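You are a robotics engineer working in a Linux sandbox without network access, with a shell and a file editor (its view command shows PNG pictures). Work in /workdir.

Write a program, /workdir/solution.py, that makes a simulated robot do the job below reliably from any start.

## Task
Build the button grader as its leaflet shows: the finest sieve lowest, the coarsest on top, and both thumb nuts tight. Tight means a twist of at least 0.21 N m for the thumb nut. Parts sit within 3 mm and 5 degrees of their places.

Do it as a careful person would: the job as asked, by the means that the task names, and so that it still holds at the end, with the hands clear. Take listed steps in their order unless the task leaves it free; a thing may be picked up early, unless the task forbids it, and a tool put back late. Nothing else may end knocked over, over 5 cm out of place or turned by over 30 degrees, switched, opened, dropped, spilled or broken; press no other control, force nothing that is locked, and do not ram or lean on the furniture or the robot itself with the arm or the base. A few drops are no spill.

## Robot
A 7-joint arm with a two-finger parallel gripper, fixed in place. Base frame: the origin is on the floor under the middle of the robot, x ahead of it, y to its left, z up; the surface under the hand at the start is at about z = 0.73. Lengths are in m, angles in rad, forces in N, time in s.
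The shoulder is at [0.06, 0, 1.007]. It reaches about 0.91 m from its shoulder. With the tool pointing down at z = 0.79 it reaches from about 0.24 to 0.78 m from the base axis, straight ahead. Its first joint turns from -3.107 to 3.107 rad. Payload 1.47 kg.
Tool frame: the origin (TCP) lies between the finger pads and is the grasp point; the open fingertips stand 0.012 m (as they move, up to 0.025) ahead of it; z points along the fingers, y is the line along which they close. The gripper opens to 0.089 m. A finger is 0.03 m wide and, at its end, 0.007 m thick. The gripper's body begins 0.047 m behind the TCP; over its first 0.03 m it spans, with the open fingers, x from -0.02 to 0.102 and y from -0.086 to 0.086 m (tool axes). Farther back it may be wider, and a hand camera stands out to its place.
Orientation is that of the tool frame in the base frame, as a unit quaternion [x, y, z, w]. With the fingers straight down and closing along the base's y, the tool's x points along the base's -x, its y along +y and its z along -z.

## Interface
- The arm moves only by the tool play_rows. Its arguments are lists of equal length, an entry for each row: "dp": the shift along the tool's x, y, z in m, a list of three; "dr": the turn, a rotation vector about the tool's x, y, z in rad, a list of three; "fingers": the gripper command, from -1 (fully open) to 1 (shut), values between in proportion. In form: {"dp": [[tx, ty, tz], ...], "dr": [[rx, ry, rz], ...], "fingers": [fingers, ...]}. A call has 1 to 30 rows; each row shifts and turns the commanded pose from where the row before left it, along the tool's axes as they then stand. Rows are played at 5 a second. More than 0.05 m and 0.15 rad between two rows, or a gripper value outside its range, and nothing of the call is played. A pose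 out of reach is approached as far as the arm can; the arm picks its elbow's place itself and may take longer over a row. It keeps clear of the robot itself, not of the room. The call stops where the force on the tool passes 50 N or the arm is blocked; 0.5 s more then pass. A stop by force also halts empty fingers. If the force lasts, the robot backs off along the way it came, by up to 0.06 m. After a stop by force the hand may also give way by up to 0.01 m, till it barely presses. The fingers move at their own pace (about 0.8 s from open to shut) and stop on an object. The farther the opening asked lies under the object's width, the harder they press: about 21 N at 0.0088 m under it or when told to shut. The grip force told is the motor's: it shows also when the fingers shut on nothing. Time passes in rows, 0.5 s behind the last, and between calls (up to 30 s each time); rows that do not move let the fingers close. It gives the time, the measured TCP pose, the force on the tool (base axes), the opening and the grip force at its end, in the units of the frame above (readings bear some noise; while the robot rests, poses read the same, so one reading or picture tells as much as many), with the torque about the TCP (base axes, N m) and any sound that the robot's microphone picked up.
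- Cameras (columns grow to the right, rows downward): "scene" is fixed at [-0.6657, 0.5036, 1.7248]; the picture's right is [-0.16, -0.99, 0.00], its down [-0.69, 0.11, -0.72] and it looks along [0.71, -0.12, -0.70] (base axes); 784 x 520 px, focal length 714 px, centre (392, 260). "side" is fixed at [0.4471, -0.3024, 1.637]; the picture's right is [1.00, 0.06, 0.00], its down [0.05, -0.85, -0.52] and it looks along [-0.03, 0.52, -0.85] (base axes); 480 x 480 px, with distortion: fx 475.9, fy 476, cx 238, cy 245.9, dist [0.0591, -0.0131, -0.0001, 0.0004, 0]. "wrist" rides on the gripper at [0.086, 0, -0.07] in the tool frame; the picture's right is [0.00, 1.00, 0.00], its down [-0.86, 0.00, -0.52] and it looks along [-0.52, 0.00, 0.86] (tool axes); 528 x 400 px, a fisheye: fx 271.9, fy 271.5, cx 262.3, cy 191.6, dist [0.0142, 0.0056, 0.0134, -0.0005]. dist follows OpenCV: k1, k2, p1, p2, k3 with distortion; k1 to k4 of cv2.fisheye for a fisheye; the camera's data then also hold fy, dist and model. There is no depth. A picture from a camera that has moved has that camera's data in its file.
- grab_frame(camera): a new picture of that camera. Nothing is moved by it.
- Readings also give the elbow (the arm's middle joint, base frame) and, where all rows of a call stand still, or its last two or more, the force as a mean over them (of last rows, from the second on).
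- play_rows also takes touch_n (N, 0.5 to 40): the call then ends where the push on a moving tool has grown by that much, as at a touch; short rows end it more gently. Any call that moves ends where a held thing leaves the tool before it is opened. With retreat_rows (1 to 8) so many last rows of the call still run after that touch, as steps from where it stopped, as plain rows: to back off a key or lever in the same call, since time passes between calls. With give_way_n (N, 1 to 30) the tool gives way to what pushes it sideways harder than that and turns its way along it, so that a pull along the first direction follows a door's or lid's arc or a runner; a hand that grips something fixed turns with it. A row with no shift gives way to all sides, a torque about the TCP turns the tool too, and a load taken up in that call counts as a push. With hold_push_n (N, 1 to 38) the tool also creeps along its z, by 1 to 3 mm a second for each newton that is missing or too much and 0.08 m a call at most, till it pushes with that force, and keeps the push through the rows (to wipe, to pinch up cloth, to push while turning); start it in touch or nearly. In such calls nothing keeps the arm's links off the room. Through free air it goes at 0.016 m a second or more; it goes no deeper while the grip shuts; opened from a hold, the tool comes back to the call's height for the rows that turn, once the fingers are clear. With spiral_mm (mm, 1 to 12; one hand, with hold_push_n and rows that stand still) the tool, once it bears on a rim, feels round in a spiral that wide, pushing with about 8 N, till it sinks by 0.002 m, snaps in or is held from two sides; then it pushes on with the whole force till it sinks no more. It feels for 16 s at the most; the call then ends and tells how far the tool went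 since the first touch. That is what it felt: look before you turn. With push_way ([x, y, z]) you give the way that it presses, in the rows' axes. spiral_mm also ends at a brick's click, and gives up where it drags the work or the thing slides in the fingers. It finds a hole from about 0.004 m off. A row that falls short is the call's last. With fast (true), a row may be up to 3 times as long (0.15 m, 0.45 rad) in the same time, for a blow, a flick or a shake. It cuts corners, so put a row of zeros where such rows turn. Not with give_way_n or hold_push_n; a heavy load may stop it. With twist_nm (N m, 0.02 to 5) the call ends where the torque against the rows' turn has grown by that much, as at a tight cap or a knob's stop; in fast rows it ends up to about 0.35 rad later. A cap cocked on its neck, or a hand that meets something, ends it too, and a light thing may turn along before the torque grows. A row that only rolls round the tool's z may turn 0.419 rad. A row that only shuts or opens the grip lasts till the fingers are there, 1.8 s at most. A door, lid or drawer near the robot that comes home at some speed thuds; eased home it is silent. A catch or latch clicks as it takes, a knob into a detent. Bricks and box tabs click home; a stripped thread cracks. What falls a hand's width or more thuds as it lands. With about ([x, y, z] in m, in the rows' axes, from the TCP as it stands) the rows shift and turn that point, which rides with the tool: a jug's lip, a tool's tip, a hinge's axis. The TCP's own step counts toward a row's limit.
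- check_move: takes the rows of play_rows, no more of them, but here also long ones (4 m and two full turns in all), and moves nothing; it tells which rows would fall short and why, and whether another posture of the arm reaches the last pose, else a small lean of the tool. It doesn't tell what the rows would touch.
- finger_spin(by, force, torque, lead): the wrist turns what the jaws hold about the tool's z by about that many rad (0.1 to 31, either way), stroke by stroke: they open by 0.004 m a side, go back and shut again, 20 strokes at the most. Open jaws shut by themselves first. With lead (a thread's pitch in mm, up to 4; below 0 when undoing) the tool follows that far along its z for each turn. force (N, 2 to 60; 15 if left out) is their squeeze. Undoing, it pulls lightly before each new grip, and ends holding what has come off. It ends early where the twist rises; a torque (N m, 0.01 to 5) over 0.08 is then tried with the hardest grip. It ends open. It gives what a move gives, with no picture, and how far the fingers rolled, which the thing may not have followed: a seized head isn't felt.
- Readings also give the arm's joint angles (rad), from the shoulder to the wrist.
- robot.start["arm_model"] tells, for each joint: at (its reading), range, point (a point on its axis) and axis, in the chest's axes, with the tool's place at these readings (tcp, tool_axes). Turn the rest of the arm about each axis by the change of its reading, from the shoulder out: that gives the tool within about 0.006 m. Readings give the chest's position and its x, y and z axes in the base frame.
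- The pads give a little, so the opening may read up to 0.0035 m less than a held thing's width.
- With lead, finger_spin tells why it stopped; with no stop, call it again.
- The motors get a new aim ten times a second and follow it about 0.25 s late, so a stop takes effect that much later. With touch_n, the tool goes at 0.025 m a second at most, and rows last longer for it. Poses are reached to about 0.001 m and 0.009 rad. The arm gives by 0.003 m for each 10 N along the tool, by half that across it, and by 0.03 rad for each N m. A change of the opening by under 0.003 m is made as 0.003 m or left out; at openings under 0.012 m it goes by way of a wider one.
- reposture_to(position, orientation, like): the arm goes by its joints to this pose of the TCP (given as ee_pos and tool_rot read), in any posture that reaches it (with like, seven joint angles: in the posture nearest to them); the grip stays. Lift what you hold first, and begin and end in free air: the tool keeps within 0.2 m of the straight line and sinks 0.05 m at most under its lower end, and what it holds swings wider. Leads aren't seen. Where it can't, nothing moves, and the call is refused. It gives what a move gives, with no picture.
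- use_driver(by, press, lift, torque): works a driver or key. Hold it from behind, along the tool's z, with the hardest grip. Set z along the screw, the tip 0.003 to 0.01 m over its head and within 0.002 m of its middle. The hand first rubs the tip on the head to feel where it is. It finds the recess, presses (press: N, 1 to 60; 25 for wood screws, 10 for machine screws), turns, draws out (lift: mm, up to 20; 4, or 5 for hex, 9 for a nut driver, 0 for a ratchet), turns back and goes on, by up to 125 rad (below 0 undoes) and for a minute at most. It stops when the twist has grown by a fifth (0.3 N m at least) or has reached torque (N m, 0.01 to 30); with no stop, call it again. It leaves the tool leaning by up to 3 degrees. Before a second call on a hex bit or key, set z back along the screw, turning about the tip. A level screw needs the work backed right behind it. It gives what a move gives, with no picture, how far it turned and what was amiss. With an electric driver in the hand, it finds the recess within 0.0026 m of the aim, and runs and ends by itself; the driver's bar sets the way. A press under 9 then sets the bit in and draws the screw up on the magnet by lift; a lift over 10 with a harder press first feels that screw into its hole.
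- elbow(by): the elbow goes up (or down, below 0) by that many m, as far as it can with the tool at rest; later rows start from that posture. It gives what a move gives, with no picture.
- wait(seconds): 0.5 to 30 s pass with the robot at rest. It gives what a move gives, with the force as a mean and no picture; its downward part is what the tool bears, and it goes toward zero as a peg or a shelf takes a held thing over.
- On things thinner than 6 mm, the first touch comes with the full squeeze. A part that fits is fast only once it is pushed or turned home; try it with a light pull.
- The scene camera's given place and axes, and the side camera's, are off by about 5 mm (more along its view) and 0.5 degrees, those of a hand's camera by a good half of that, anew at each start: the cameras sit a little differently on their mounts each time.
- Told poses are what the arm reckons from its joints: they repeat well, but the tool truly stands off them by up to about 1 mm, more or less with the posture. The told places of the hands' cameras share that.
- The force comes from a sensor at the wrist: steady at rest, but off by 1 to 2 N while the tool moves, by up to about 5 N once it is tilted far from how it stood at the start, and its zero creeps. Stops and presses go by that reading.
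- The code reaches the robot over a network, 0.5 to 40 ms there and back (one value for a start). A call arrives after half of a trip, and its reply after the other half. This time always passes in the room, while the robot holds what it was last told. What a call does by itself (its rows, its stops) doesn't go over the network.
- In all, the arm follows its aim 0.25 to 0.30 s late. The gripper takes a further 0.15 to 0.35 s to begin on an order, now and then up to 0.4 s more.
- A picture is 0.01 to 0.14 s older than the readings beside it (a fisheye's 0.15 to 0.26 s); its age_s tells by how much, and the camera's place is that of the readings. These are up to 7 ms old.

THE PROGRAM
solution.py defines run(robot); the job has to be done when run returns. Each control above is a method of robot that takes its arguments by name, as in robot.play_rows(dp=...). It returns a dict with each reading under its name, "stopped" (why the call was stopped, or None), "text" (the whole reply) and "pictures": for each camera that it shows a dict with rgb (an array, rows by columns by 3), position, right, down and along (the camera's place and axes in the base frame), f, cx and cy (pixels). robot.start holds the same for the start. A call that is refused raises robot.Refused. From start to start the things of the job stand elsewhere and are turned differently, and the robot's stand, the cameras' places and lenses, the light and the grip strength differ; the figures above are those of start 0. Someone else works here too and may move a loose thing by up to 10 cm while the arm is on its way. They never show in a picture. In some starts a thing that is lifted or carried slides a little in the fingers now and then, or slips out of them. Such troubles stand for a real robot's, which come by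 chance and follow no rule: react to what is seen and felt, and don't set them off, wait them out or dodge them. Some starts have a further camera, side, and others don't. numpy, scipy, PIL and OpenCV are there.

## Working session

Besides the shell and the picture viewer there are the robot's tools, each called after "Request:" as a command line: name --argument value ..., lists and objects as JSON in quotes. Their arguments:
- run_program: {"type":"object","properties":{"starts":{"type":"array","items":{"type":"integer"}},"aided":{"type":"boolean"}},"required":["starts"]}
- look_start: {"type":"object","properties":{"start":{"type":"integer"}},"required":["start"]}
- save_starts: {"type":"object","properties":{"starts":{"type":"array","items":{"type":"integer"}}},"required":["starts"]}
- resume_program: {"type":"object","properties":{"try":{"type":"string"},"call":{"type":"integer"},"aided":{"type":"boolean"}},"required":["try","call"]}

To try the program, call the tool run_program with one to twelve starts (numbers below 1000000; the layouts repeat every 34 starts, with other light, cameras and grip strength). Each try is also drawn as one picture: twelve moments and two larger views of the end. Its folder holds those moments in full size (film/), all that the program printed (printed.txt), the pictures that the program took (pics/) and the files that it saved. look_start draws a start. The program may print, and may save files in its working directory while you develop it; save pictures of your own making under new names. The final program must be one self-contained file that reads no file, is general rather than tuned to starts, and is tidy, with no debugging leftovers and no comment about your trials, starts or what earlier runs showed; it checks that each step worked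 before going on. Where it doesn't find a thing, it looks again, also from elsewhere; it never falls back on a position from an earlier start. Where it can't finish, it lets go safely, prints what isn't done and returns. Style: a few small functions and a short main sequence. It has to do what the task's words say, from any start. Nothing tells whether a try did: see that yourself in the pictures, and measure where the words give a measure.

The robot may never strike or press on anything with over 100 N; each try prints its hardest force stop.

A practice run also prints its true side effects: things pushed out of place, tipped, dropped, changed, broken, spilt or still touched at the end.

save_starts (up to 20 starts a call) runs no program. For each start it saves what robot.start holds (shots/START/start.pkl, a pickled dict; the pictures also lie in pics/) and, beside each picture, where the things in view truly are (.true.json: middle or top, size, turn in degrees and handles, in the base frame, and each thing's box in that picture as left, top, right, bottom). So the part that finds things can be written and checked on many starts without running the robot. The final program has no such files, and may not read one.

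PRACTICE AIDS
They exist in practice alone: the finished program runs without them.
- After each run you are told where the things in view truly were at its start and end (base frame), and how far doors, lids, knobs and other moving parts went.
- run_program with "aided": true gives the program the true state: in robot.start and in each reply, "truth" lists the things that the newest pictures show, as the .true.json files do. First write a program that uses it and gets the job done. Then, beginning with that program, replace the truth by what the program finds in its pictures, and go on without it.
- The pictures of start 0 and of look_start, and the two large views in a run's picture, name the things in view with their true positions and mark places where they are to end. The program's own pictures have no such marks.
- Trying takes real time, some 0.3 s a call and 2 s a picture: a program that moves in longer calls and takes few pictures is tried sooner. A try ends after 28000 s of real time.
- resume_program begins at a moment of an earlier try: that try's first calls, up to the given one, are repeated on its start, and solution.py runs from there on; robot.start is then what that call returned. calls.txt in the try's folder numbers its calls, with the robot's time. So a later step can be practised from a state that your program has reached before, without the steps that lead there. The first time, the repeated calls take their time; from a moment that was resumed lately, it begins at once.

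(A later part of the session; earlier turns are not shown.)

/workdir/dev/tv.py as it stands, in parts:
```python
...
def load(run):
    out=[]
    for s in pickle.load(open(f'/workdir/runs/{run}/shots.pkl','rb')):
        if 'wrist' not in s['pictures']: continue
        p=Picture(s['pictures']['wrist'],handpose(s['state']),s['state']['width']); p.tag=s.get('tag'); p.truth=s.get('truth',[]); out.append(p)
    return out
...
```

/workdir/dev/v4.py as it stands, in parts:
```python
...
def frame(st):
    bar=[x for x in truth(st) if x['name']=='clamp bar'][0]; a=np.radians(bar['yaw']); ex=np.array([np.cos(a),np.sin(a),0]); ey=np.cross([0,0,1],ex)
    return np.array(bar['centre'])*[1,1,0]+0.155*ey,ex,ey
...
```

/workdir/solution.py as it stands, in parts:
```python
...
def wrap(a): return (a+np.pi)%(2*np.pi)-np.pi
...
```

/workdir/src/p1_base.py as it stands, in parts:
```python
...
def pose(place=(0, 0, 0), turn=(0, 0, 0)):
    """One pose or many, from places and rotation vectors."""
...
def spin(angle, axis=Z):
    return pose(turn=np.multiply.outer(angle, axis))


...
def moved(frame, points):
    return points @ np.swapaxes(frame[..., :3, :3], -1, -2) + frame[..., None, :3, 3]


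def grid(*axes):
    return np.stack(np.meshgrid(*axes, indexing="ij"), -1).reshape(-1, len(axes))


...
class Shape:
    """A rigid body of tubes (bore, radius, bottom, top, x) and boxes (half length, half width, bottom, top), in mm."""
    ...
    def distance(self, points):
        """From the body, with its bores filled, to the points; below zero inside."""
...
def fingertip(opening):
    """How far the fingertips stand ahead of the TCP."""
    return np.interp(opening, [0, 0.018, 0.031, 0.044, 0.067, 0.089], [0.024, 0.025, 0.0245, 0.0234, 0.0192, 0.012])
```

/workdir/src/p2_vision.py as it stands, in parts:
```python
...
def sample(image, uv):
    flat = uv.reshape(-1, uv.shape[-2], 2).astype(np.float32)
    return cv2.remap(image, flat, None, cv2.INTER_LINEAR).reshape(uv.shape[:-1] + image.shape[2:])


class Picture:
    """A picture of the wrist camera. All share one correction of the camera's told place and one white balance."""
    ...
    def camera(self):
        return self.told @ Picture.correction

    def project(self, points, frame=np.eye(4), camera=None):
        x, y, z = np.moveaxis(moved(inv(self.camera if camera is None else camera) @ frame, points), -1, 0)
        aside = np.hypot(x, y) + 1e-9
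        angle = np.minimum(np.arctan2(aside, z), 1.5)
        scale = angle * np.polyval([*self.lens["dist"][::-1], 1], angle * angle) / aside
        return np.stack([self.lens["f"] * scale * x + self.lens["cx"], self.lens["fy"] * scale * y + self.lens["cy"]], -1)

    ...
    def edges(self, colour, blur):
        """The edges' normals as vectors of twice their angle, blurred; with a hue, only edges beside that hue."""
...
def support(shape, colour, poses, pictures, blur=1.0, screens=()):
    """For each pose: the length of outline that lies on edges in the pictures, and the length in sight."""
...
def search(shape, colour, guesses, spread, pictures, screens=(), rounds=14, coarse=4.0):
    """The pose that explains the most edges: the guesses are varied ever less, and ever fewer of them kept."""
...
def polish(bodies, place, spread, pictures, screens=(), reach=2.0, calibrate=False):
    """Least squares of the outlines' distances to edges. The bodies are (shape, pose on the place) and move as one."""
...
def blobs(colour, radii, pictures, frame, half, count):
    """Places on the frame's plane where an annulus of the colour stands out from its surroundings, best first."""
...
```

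View /workdir/dev/a.png

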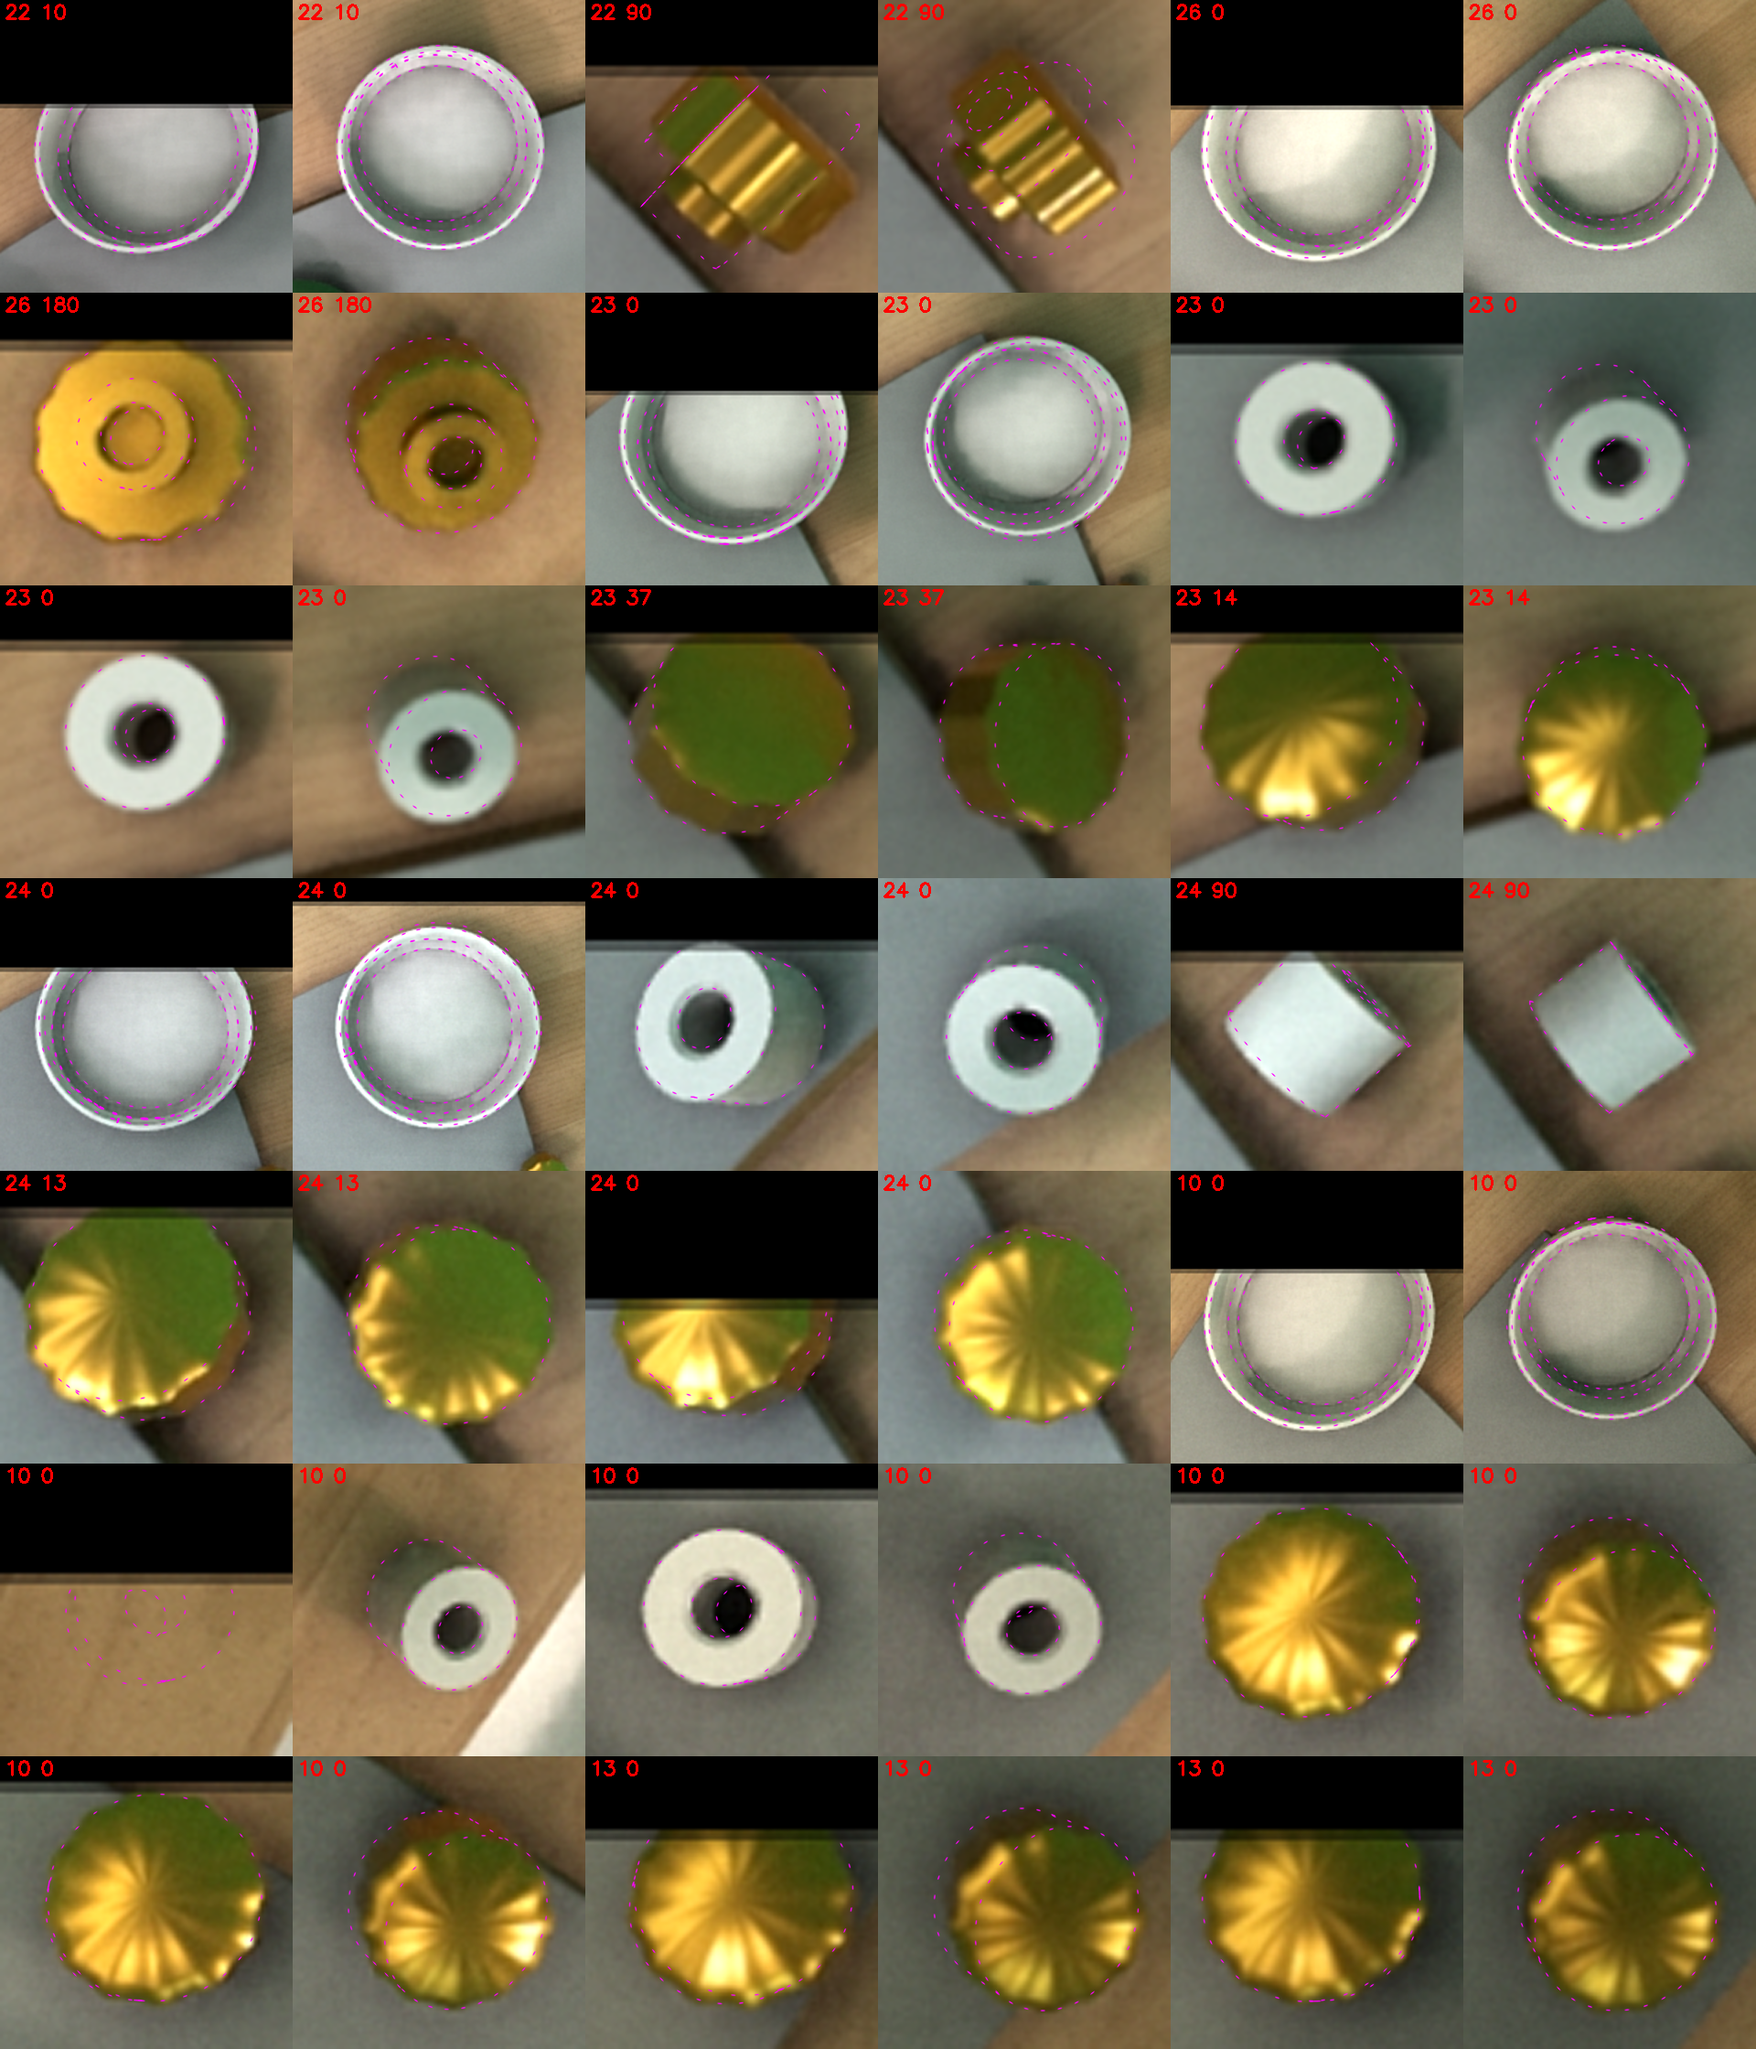

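```bash
cd /workdir/dev; python - <<'E'
import pickle,os,numpy as np
A=[]
for st in sorted(map(int,os.listdir('../shots'))):
    p=pickle.load(open(f'../shots/{st}/start.pkl','rb')); A.append([*p['ee_pos'],*p['chest position'],p['width']])
A=np.array(A); print(A.min(0),A.max(0)); print(np.sort(A[:,2]).round(2)); print(np.degrees(np.arctan2(A[:,1],A[:,0]-.06)).round())
print({k:v for k,v in p.items() if k not in('pictures','arm_model')})
E
grep -h "spin" ../runs/007_start0/printed.txt | cut -c1-420 | head -8; grep -h -i "fall short\|would" ../runs/009_start0/printed.txt | head -3 | cut -c1-400; ls ../runs/010_start22/pics | head -5; cat ../runs/010_start22/pics/$(ls ../runs/010_start22/pics | grep json | sed -n 5p)
```

```text
[ 2.7500e-02 -5.1490e-01  1.0004e+00 -2.0000e-04 -1.0000e-04  1.0068e+00
  8.8700e-02] [4.7640e-01 4.9710e-01 1.0989e+00 2.0000e-04 2.0000e-04 1.0073e+00
 8.8900e-02]
[1.   1.   1.02 1.02 1.02 1.02 1.02 1.03 1.03 1.03 1.04 1.04 1.04 1.05
 1.05 1.05 1.05 1.05 1.05 1.05 1.05 1.05 1.06 1.06 1.06 1.06 1.06 1.07
 1.07 1.07 1.08 1.08 1.08 1.08 1.09 1.09 1.09 1.09 1.09 1.1 ]
[ 38.  17.  92.  69.  -2.  36.  15.  77.  84.  58.  32.  80.  19. -84.
  26.  94. -72.  -9.  73. -48.  11.  93.  35.  60.  -7.  62.  63.  63.
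  14.  77.  20.  65.   7.  40.   8.  -5.   9.  75.  70.  40.]
{'stopped': None, 'text': 'time_s: 0.0\nee_pos: [0.4334, 0.3126, 1.016]\ntool_rot: [0.0, 1.0, 0.0, 0.0]\nft_force: [0.0, 0.0, 0.0]\nmoment: [0.0, 0.0, 0.0]\nwidth: 0.0889\ngrasp_force: 0.0\njoint angles: [0.646, 0.03, 0.051, 1.866, -0.002, 1.244, -2.443]\nelbow: [0.1071, 0.0392, 1.298]\nchest position: [0.0, 0.0001, 1.0071]\nchest axes: [[1.0, 0.0, 0.0], [0.0, 1.0, 0.0], [0.0, 0.0, 1.0]]', 'time_s': 0.0, 'ee_pos': [0.4334, 0.3126, 1.016], 'tool_rot': [0.0, 1.0, 0.0, 0.0], 'ft_force': [0.0, 0.0, 0.0], 'moment': [0.0, 0.0, 0.0], 'width': 0.0889, 'grasp_force': 0.0, 'joint angles': [0.646, 0.03, 0.051, 1.866, -0.002, 1.244, -2.443], 'elbow': [0.1071, 0.0392, 1.298], 'chest position': [0.0, 0.0001, 1.0071], 'chest axes': [[1.0, 0.0, 0.0], [0.0, 1.0, 0.0], [0.0, 0.0, 1.0]]}
spin [0.4417 0.3362 0.979 ] err [ 0.7 -0.4 -1.6] [  0.3  -0.7 159.9] F [0.0, 0.4, 0.0] M [-0.03, 0.0, 0.02] w 0.0452 0.1 t 340.1  {'mean force': [0.16, 0.39, 0.31], 'fingers rolled': 18.5, 'strokes': 7}
spin [0.4414 0.336  0.9761] err [-0.3 -0.2 -2.9] [ 0.8 -0.3  0.2] F [0.5, 0.0, 0.0] M [0.03, 0.06, 0.03] w 0.0452 0.0 t 402.9  {'mean force': [0.69, 0.26, -0.12], 'fingers rolled': 15.708, 'strokes': 6}
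spin [0.4413 0.3362 0.9743] err [-0.1  0.2 -1.8] [  -0.4    0.3 -117.7] F [0.4, 0.2, 0.5] M [0.0, 0.04, 0.02] w 0.0455 0.0 t 474.0  {'mean force': [0.46, 0.29, 0.43], 'fingers rolled': 8.744, 'strokes': 8}
spin [0.3366 0.4414 0.9772] err [-1.7 -0.9 -3.3] [ -0.1   0.2 140.5] F [0.4, 0.4, 0.1] M [-0.04, 0.05, 0.02] w 0.0445 0.1 t 559.3  {'mean force': [0.57, 0.4, -0.11], 'fingers rolled': 18.151, 'strokes': 7}
spin [0.3365 0.441  0.9741] err [-0.1 -0.4 -3.1] [ 0.4  0.5 -0.2] F [0.3, 0.0, 0.3] M [0.03, 0.02, 0.03] w 0.0445 0.0 t 620.2  {'mean force': [0.18, 0.19, 0.17], 'fingers rolled': 15.708, 'strokes': 6}
spin [0.3367 0.4409 0.9722] err [ 0.2 -0.1 -1.9] [ -0.2  -0.5 -63.9] F [0.7, 0.1, -0.2] M [0.03, 0.06, 0.03] w 0.0445 0.0 t 696.6 the twist at the wrist rose to the torque asked for {'mean force': [0.53, 0.16, -0.05], 'fingers rolled': 11.222, 'strokes': 8}
000_scene.json
000_scene.png
000_side.json
000_side.png
000_wrist.json
{"position": [0.4305, 0.2549, 1.1992], "right": [0.5675, -0.8234, 0.0018], "down": [-0.8188, -0.564, 0.1065], "along": [-0.0867, -0.0619, -0.9943], "f": 271.9, "cx": 262.3, "cy": 191.6, "fy": 271.5, "dist": [0.0142, 0.0056, 0.0134, -0.0005], "model": "fisheye", "age_s": 0.232}
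```

```bash
cd /workdir/src; cat > p3_arm.py <<'E'
# ---------------------------------------------------------------- the arm

SHOULDER = np.array([0.06, 0, 1.007])
CAMERA = np.array([0.086, 0, -0.07])


class Trouble(Exception):
    """A step didn't work."""


def tool(yaw, lean=0.0, place=(0, 0, 0)):
    """Fingers down and the camera looking along yaw; a lean above zero lowers the camera."""
    return pose(place) @ spin(yaw) @ np.diag([-1.0, 1, -1, 1]) @ spin(lean, -Y)


def lifted(frame, height):
    return pose(np.multiply.outer(height, Z)) @ frame


def tilt(frame):
    return np.arccos(np.clip(frame[..., 2, 2], -1, 1))


def bearing(places):
    return np.arctan2(places[..., 1], places[..., 0] - SHOULDER[0])


def attitude(hands):
    """The hand's lean as a level rotation vector, and its roll from the middle of the last joint's range."""
    axis = np.cross(-Z, hands[..., :3, 2])
    lean = axis / (norm(axis, axis=-1, keepdims=True) + 1e-9) * (np.pi - tilt(hands))[..., None]
    upright = pose(turn=-lean) @ hands
    return lean, wrap(np.arctan2(upright[..., 1, 0], upright[..., 0, 0]) - bearing(at(hands)))


def reachable(hands):
    way = hands[..., :3, 2]
    wrist = at(hands) - 0.247 * way - SHOULDER
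    stretch = np.hypot((wrist * way).sum(-1), norm(np.cross(wrist, way), axis=-1) - 0.076)
    return (stretch < 0.638) & (stretch > 0.24) & (abs(attitude(hands)[1]) < 2.7)


def between(start, end, step):
    """Poses after start, up to end; the hand turns the way that its last joint can."""
    (lean, roll), places = attitude(np.array([start, end])), at(np.array([start, end]))
    yaw = roll + bearing(places) - np.pi
    if abs(wrap(yaw[1] - yaw[0])) < 0.3:
        yaw[1] = yaw[0] + wrap(yaw[1] - yaw[0])
    count = int(max(norm(places[1] - places[0]) / step, (abs(yaw[1] - yaw[0]) + norm(lean[1] - lean[0])) / 0.14)) + 1
    place, lean, yaw = (np.linspace(*ends, count + 1)[1:] for ends in (places, lean, yaw))
    return pose(place, lean) @ tool(yaw)


def hand_spheres(opening):
    """Spheres (x, y, z, radius) in the tool frame that stand for the fingers, the gripper, the camera and the wrist."""
    tip, half = fingertip(opening) / MM, opening / 2 / MM
    side = [(x, half + y, tip - z, 0) for x in (-15, -7.5, 0, 7.5, 15) for y, z in [(0, 0), (7, 0), (7, 8), (0, 17), (13, 17), (13, 30)]]
    side += [(-8, half + 10, tip - 47, 9), (8, half + 10, tip - 47, 9), (0, half + 27, tip - 66, 15), (0, half / 2 + 45, -75, 15),
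             (0, 11, -66, 20), (0, 34, -66, 20), (0, 20, -100, 32)]
    middle = [(0, 0, z, 44) for z in (-140, -180, -220, -260)]
    middle += [(-42, 0, -122, 26), (93, 0, -81, 21), (68, 0, -98, 10), (50, 0, -112, 10)]
    return np.vstack([side, np.multiply(side, [1, -1, 1, 1]), middle]) * MM


class Arm:
    def __init__(self, robot):
        self.robot, self.state = robot, robot.start
        self.aim, self.fingers = self.hand, -1.0

    @property
    def hand(self):
        return pose(self.state["ee_pos"], Rotation.from_quat(self.state["tool_rot"]).as_rotvec())

    @property
    def opening(self):
        return self.state["width"]

    def rows(self, poses):
        steps = inv([self.aim, *poses[:-1]]) @ poses
        turns = Rotation.from_matrix(steps[:, :3, :3]).as_rotvec()
        return {"dp": at(steps).tolist(), "dr": turns.tolist(), "fingers": [self.fingers] * len(poses)}

    def can_follow(self, poses):
        few = poses[np.unique(np.linspace(0, len(poses) - 1, 30).round().astype(int))]
        return not self.robot.check_move(**self.rows(few)).get("would fall short")

    def play(self, poses, **options):
        """Follows the poses; tells whether it came to the last one."""
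        for first in range(0, len(poses), 30):
            batch = np.array(poses[first:first + 30])
            self.state, self.aim = self.robot.play_rows(**self.rows(batch), **options), batch[-1]
            if self.state["stopped"] or norm(at(self.hand) - at(self.aim)) > 8 * MM:
                self.aim = self.hand
                return False
        return True

    def move(self, goal, step=0.03, **options):
        return self.play([*between(self.aim, goal, step), goal], **options)

    def trim(self, goal):
        """Small moves till the hand reads as at the goal."""
        self.move(goal, 0.01)
        for _ in range(5):
            if norm((at(self.hand) - at(goal))[:2]) > 0.45 * MM:
                self.aim = self.hand
                self.move(goal)

    def grip(self, opening):
        self.fingers = float(np.clip(1 - opening / 0.0444, -1, 1))
        self.play([self.aim] * 3)

    def picture(self):
        return Picture(self.robot.grab_frame(camera="wrist")["pictures"]["wrist"], self.hand, self.opening)


E
cat > p4_world.py <<'E'
# ---------------------------------------------------------------- the things on the table

class Thing:
    """Its seat is its place in the finished grader, in the base's axes, and it meets the grader a way (entry) above that."""

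    def __init__(self, name, shape, colour=None, seat=(0, 0, 0), entry=0):
        self.name, self.shape, self.colour = name, shape, colour
        self.seat, self.entry = pose(np.multiply(seat, MM)), entry * MM
        self.pose, self.placed = None, False


def leaflet_parts():
    """The parts in the leaflet's order; the sieves go from the 10 mm mesh to the 25 mm mesh."""
    sieves = enumerate(["blue", "green", "yellow", "orange", "red"])
    return [Thing("catch pan", PAN, "white", (0, 0, 30), 7),
            *(Thing(colour + " sieve", SIEVE, colour, (0, 0, 51 + 21 * k), 7) for k, colour in sieves),
            Thing("cover", COVER, "black", (0, 0, 156), 7),
            Thing("clamp bar", BAR, None, (0, 0, 178), 43),
            *(Thing(side + " collar", COLLAR, "white", (x, 0, 193), 29) for side, x in [("right", POST), ("left", -POST)]),
            *(Thing(side + " thumb nut", NUT, "brass", (x, 0, 218.3), 5.7) for side, x in [("right", POST), ("left", -POST)])]


class Bench:
    """The arm, where the things are known to be, and what the hand holds."""

    def __init__(self, robot):
        self.arm, self.parts = Arm(robot), leaflet_parts()
        self.base, self.board, self.leaflet = Thing("base", BASE), Thing("board", BOARD), Thing("leaflet", LEAFLET)
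        self.held = self.grip = None  # the held part, and the hand's pose in that part's axes

    def things(self, but=()):
        everything = [self.base, self.board, self.leaflet, *self.parts]
        return [thing for thing in everything if thing.pose is not None and thing is not self.held and thing not in but]

    def screens(self, but=()):
        """What may hide a thing from the camera."""
        return [(thing.shape, thing.pose) for thing in self.things([self.board, self.leaflet, *but])]

    def clearance(self, frames, spheres, but=()):
        """For each frame: the least gap from its spheres to the table, the things and the bounds of the work space."""
        points = moved(frames, spheres[:, :3])
        gaps = np.minimum(points[..., 2] - TABLE, 1.45 - points[..., 2])
        if self.board.pose is not None:
            gaps = np.minimum(gaps, 0.63 - abs(moved(inv(self.board.pose), points)[..., 0]))
        for thing in self.things(but):
            near = norm(points - at(thing.pose), axis=-1) < thing.shape.size + 0.07
            gaps[near] = np.minimum(gaps[near], thing.shape.distance(moved(inv(thing.pose), points[near])))
        return (gaps - spheres[:, 3]).min(-1)

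    def load(self):
        """The spheres of the hand and of what it holds."""
        spheres = hand_spheres(self.arm.opening)
        if self.held:
            spheres = np.vstack([spheres, np.pad(moved(inv(self.grip), self.held.shape.points[::2]), [(0, 0), (0, 1)])])
        return spheres

    def ground(self, place):
        on_board = self.board.shape.distance(moved(inv(self.board.pose), (place * [1, 1, 0] + Z * TABLE)[None]))[0] < 1e-4
        return TABLE + on_board * BOARD.boxes[0, 3]


def routes(bench, start, goal):
    """Corners of ways to the goal: up, across to a via point, up or down there, across and down. Low and short ways first."""
    front = at(bench.base.pose @ pose([0, -0.13, 0]))
    inward = [SHOULDER + (at(end) - SHOULDER) * 0.8 for end in (start, goal)]
    found = []
    for height, via, turned in itertools.product(np.arange(0.8, 1.13, 0.025), [at(goal), at(start), front, *inward], [goal, start]):
        first, second = (max(end[2, 3], height) for end in (start, goal))
        corners = np.array([start, start, turned, turned, goal, goal])
        corners[2:4, :2, 3], corners[1:5, 2, 3] = via[:2], [first, first, second, second]
        legs = norm(np.diff(at(corners), axis=0), axis=1)
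        found.append((legs @ (1 + 8 * (corners[1:, 2, 3] - TABLE) * bool(bench.held)) + 0.01 * height, corners))
    return [corners for _, corners in sorted(found, key=lambda entry: entry[0])]


def plan_way(bench, goal, checks=6):
    """The rows of a free way to the goal, or None."""
    arm, spheres, tried = bench.arm, bench.load(), set()
    margin = min(12 * MM, *(bench.clearance(np.array([arm.aim, goal]), spheres) - MM))
    for corners in routes(bench, arm.aim, goal):
        key = corners.round(4).tobytes()
        if key in tried or not reachable(corners[2:]).all():
            continue
        tried.add(key)
        legs = [(a, b) for a, b in zip(corners, corners[1:]) if not np.allclose(a, b)] or [(goal, goal)]
        level = [between(a, b, 0.012) for a, b in legs if not np.allclose(a[:2], b[:2])]
        if all((bench.clearance(leg, spheres) > 10 * MM).all() for leg in level):
            rows = np.vstack([[*between(a, b, 0.035), b] for a, b in legs])
            if (bench.clearance(rows, spheres) > margin).all():
                if arm.can_follow(rows):
                    return rows
                checks -= 1
                if not checks:
                    break
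    return None


def travel(bench, goals):
    """Goes to the first of the goals that has a free way; tells which."""
    for number, goal in enumerate(goals[:8]):
        rows = plan_way(bench, goal)
        if rows is not None:
            if not bench.arm.play(rows):
                raise Trouble(bench.arm.state["stopped"] or "the arm fell short")
            return number
    raise Trouble("no free way")


def look(bench, target, offset):
    """A picture of the target, from as near to the offset as the hand can get."""
    count = 4000
    eyes = target + offset + RANDOM.normal(size=(count, 3)) * RANDOM.uniform(0, 0.1, (count, 1))
    lean = RANDOM.uniform(-35, 25, count) * DEG
    hands = tool(RANDOM.uniform(-np.pi, np.pi, count), lean, eyes) @ pose(-CAMERA)
    x, y, z = (moved(inv(hands), target[None])[:, 0] - CAMERA).T
    cost = norm(eyes - target - offset, axis=1) / 0.02 + abs(attitude(hands)[1] - attitude(bench.arm.aim)[1]) / 2 + abs(lean)
    good = np.flatnonzero(reachable(hands) & (abs(np.arctan2(-x, z) - 20 * DEG) < 9 * DEG) & (abs(y / z) < 0.5) & (z > 0.13))
    good = good[bench.clearance(hands[good], bench.load()) > 20 * MM]
    travel(bench, hands[good[np.argsort(cost[good])]])
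    return bench.arm.picture()


E
cat > p5_find.py <<'E'
# ---------------------------------------------------------------- finding things

ALONE = np.eye(4)
FLAT = np.array([15 * MM, 15 * MM, 0, 0, 0, 8 * DEG])
BLOB = {SIEVE: (0.04, 0.052), PAN: (0, 0.05), COVER: (0, 0.05), COLLAR: (0, 0.011), NUT: (0, 0.015)}


def quality(shape, colour, place, pictures, screens=()):
    """The share of the outline that lies on edges."""
    found, length = support(shape, colour, place[None], pictures, 1.0, screens)
    return found[0] / max(length[0], 40)


def find_base(bench):
    """Looks down at the table, here and to both sides, till the base is seen."""
    arm = bench.arm
    arm.move(lifted(arm.aim, 1.1 - arm.aim[2, 3]))
    for side in bearing(at(arm.aim)) + np.array([0, -35, 35, -70, 70, -105]) * DEG:
        if abs(side) < 100 * DEG:
            arm.move(tool(side + np.pi, -25 * DEG, spin(side)[:3, 0] * 0.48 + Z * 1.2) @ pose(-CAMERA))
            pictures = [arm.picture()]
            spots = blobs("white", (0, 0.08), pictures, pose(Z * (TABLE + 0.022)), (0.8, 0.8), 10)
            guesses = [pose(spot - Z * 0.013, Z * yaw) for spot, _ in spots for yaw in np.arange(0, np.pi, np.pi / 12)]
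            base = search(BASE, None, guesses, FLAT, pictures) if guesses else None
            if guesses and quality(BASE, None, base, pictures) > 0.42:
                bench.base.pose = base if base[:3, 1] @ at(base) > 0 else base @ spin(np.pi)
                return
    raise Trouble("the base isn't to be seen")


def calibrate(bench):
    """Corrects the camera's place from five views of the base, then finds the board and the leaflet."""
    base, pictures = bench.base, []
    for roll, lean in np.array([(100, -10), (50, 0), (0, -20), (-50, 0), (-100, -10)]) * DEG:
        hand = tool(bearing(at(base.pose)) + np.pi + roll, lean, at(base.pose) + Z * 0.09) @ pose([0.155, 0, -0.257] - CAMERA)
        travel(bench, [hand])
        pictures.append(bench.arm.picture())
    base.pose = search(BASE, None, [base.pose], FLAT, pictures)
    for reach in (6, 3, 2, 1.5):
        base.pose = polish([(BASE, ALONE)], base.pose, FLAT, pictures, reach=reach, calibrate=True)
    if quality(BASE, None, base.pose, pictures) < 0.45:
        raise Trouble("the views of the base don't agree")
    guesses = base.pose @ pose(grid(np.arange(-0.1, 0.11, 0.02), np.arange(-0.15, 0.06, 0.02), [TABLE - base.pose[2, 3]]))
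    board = search(BOARD, None, guesses, FLAT * [1, 1, 1, 1, 1, 0.3], pictures[1:4])
    bench.board.pose = polish([(BOARD, ALONE)], board, FLAT, pictures)
    uv = pictures[2].project(grid(np.arange(-0.3, 0.3, 0.02), np.arange(-0.14, 0.14, 0.02), [0.009]), bench.board.pose)[None]
    grey = np.median(sample(pictures[2].rgb, uv)[0], 0)
    Picture.balance = grey.mean() / grey
    return pictures


E
cat > ../dev/build.py <<'E'
import sys,glob
parts=sorted(glob.glob('/workdir/src/p[0-9]*.py'))
s=''.join(open(p).read() for p in parts)
for extra in sys.argv[1:]: s+='\n\n'+open(extra).read()
open('/workdir/solution.py','w').write(s.rstrip()+'\n')
print(len(s.splitlines()),'lines')
E
cat > ../dev/dbg.py <<'E'
import pickle,time,sys
np.set_printoptions(suppress=True,linewidth=220,precision=1)
SHOTS=[]; TAG=['']; TRUTH={}
def vec(T): return np.r_[at(T)/MM,Rotation.from_matrix(T[:3,:3]).as_rotvec()/DEG]
def _picture(self):
    g=self.robot.grab_frame(camera='wrist'); g['tag']=TAG[0] or sys._getframe(1).f_code.co_name; g['state']={k:v for k,v in self.state.items() if k not in('pictures','truth')}
    g['fix']=Picture.correction; g['balance']=Picture.balance
    with open('shots.pkl','ab') as f: pickle.dump(g,f)
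    SHOTS.append(g['tag'])
    p=Picture(g['pictures']['wrist'],self.hand,self.opening); p.truth=g.get('truth',[]); p.number=len(SHOTS)-1; TRUTH['last']=p.truth
    return p
Arm.picture=_picture
E
cat > ../dev/gather.py <<'E'
def run(robot):
    b=Bench(robot); t=time.process_time()
    TAG[0]='first'; find_base(b); TAG[0]='cal'; calibrate(b)
    print('fix',vec(Picture.correction),'board',vec(inv(b.base.pose)@b.board.pose),time.process_time()-t)
    TAG[0]='over'; yaw=np.arctan2(b.base.pose[1,0],b.base.pose[0,0])
    for x in (-0.27,0,0.3):
        travel(b,[tool(yaw-np.pi/2,-20*DEG,at(b.board.pose@pose([x,0.05,0.4])))@pose(-CAMERA)]); b.arm.picture()
    T=robot.start['truth']+robot.grab_frame(camera='scene')['truth']+TRUTH['last']; T=list({(x['name'],tuple(x['centre'])):x for x in T}.values())
    x=[x for x in T if 'leaflet' in x['name'] or x['name'][:3]=='but'][0]
    b.leaflet.shape=Shape(boxes=[(210,70,-133,133)]); b.leaflet.pose=pose(x['centre'],Z*x['yaw']*DEG)
    for x in T:
        if x['name'] in('thumb nut','spacer collar','catch pan','orange sieve','blue sieve','green sieve','sieve cover'):
            c=np.array(x['centre']); TAG[0]=x['name']; big=x['size'][0]>0.05
            for a in ([120,-120,0] if 'sieve' not in x['name'] else [120,-120]):
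                try:
                    p=look(b,c,spin(bearing(c)+a*DEG)[:3,0]*(0.14 if big else 0.1)+Z*(0.18 if big else 0.14))
                    print(x['name'][:6],(at(p.camera)-c)/MM,end=' ')
                except Trouble as e: print(x['name'],a,e)
    print(time.process_time()-t)
E
cd ../dev; python build.py dbg.py gather.py
```

```text
632 lines
```

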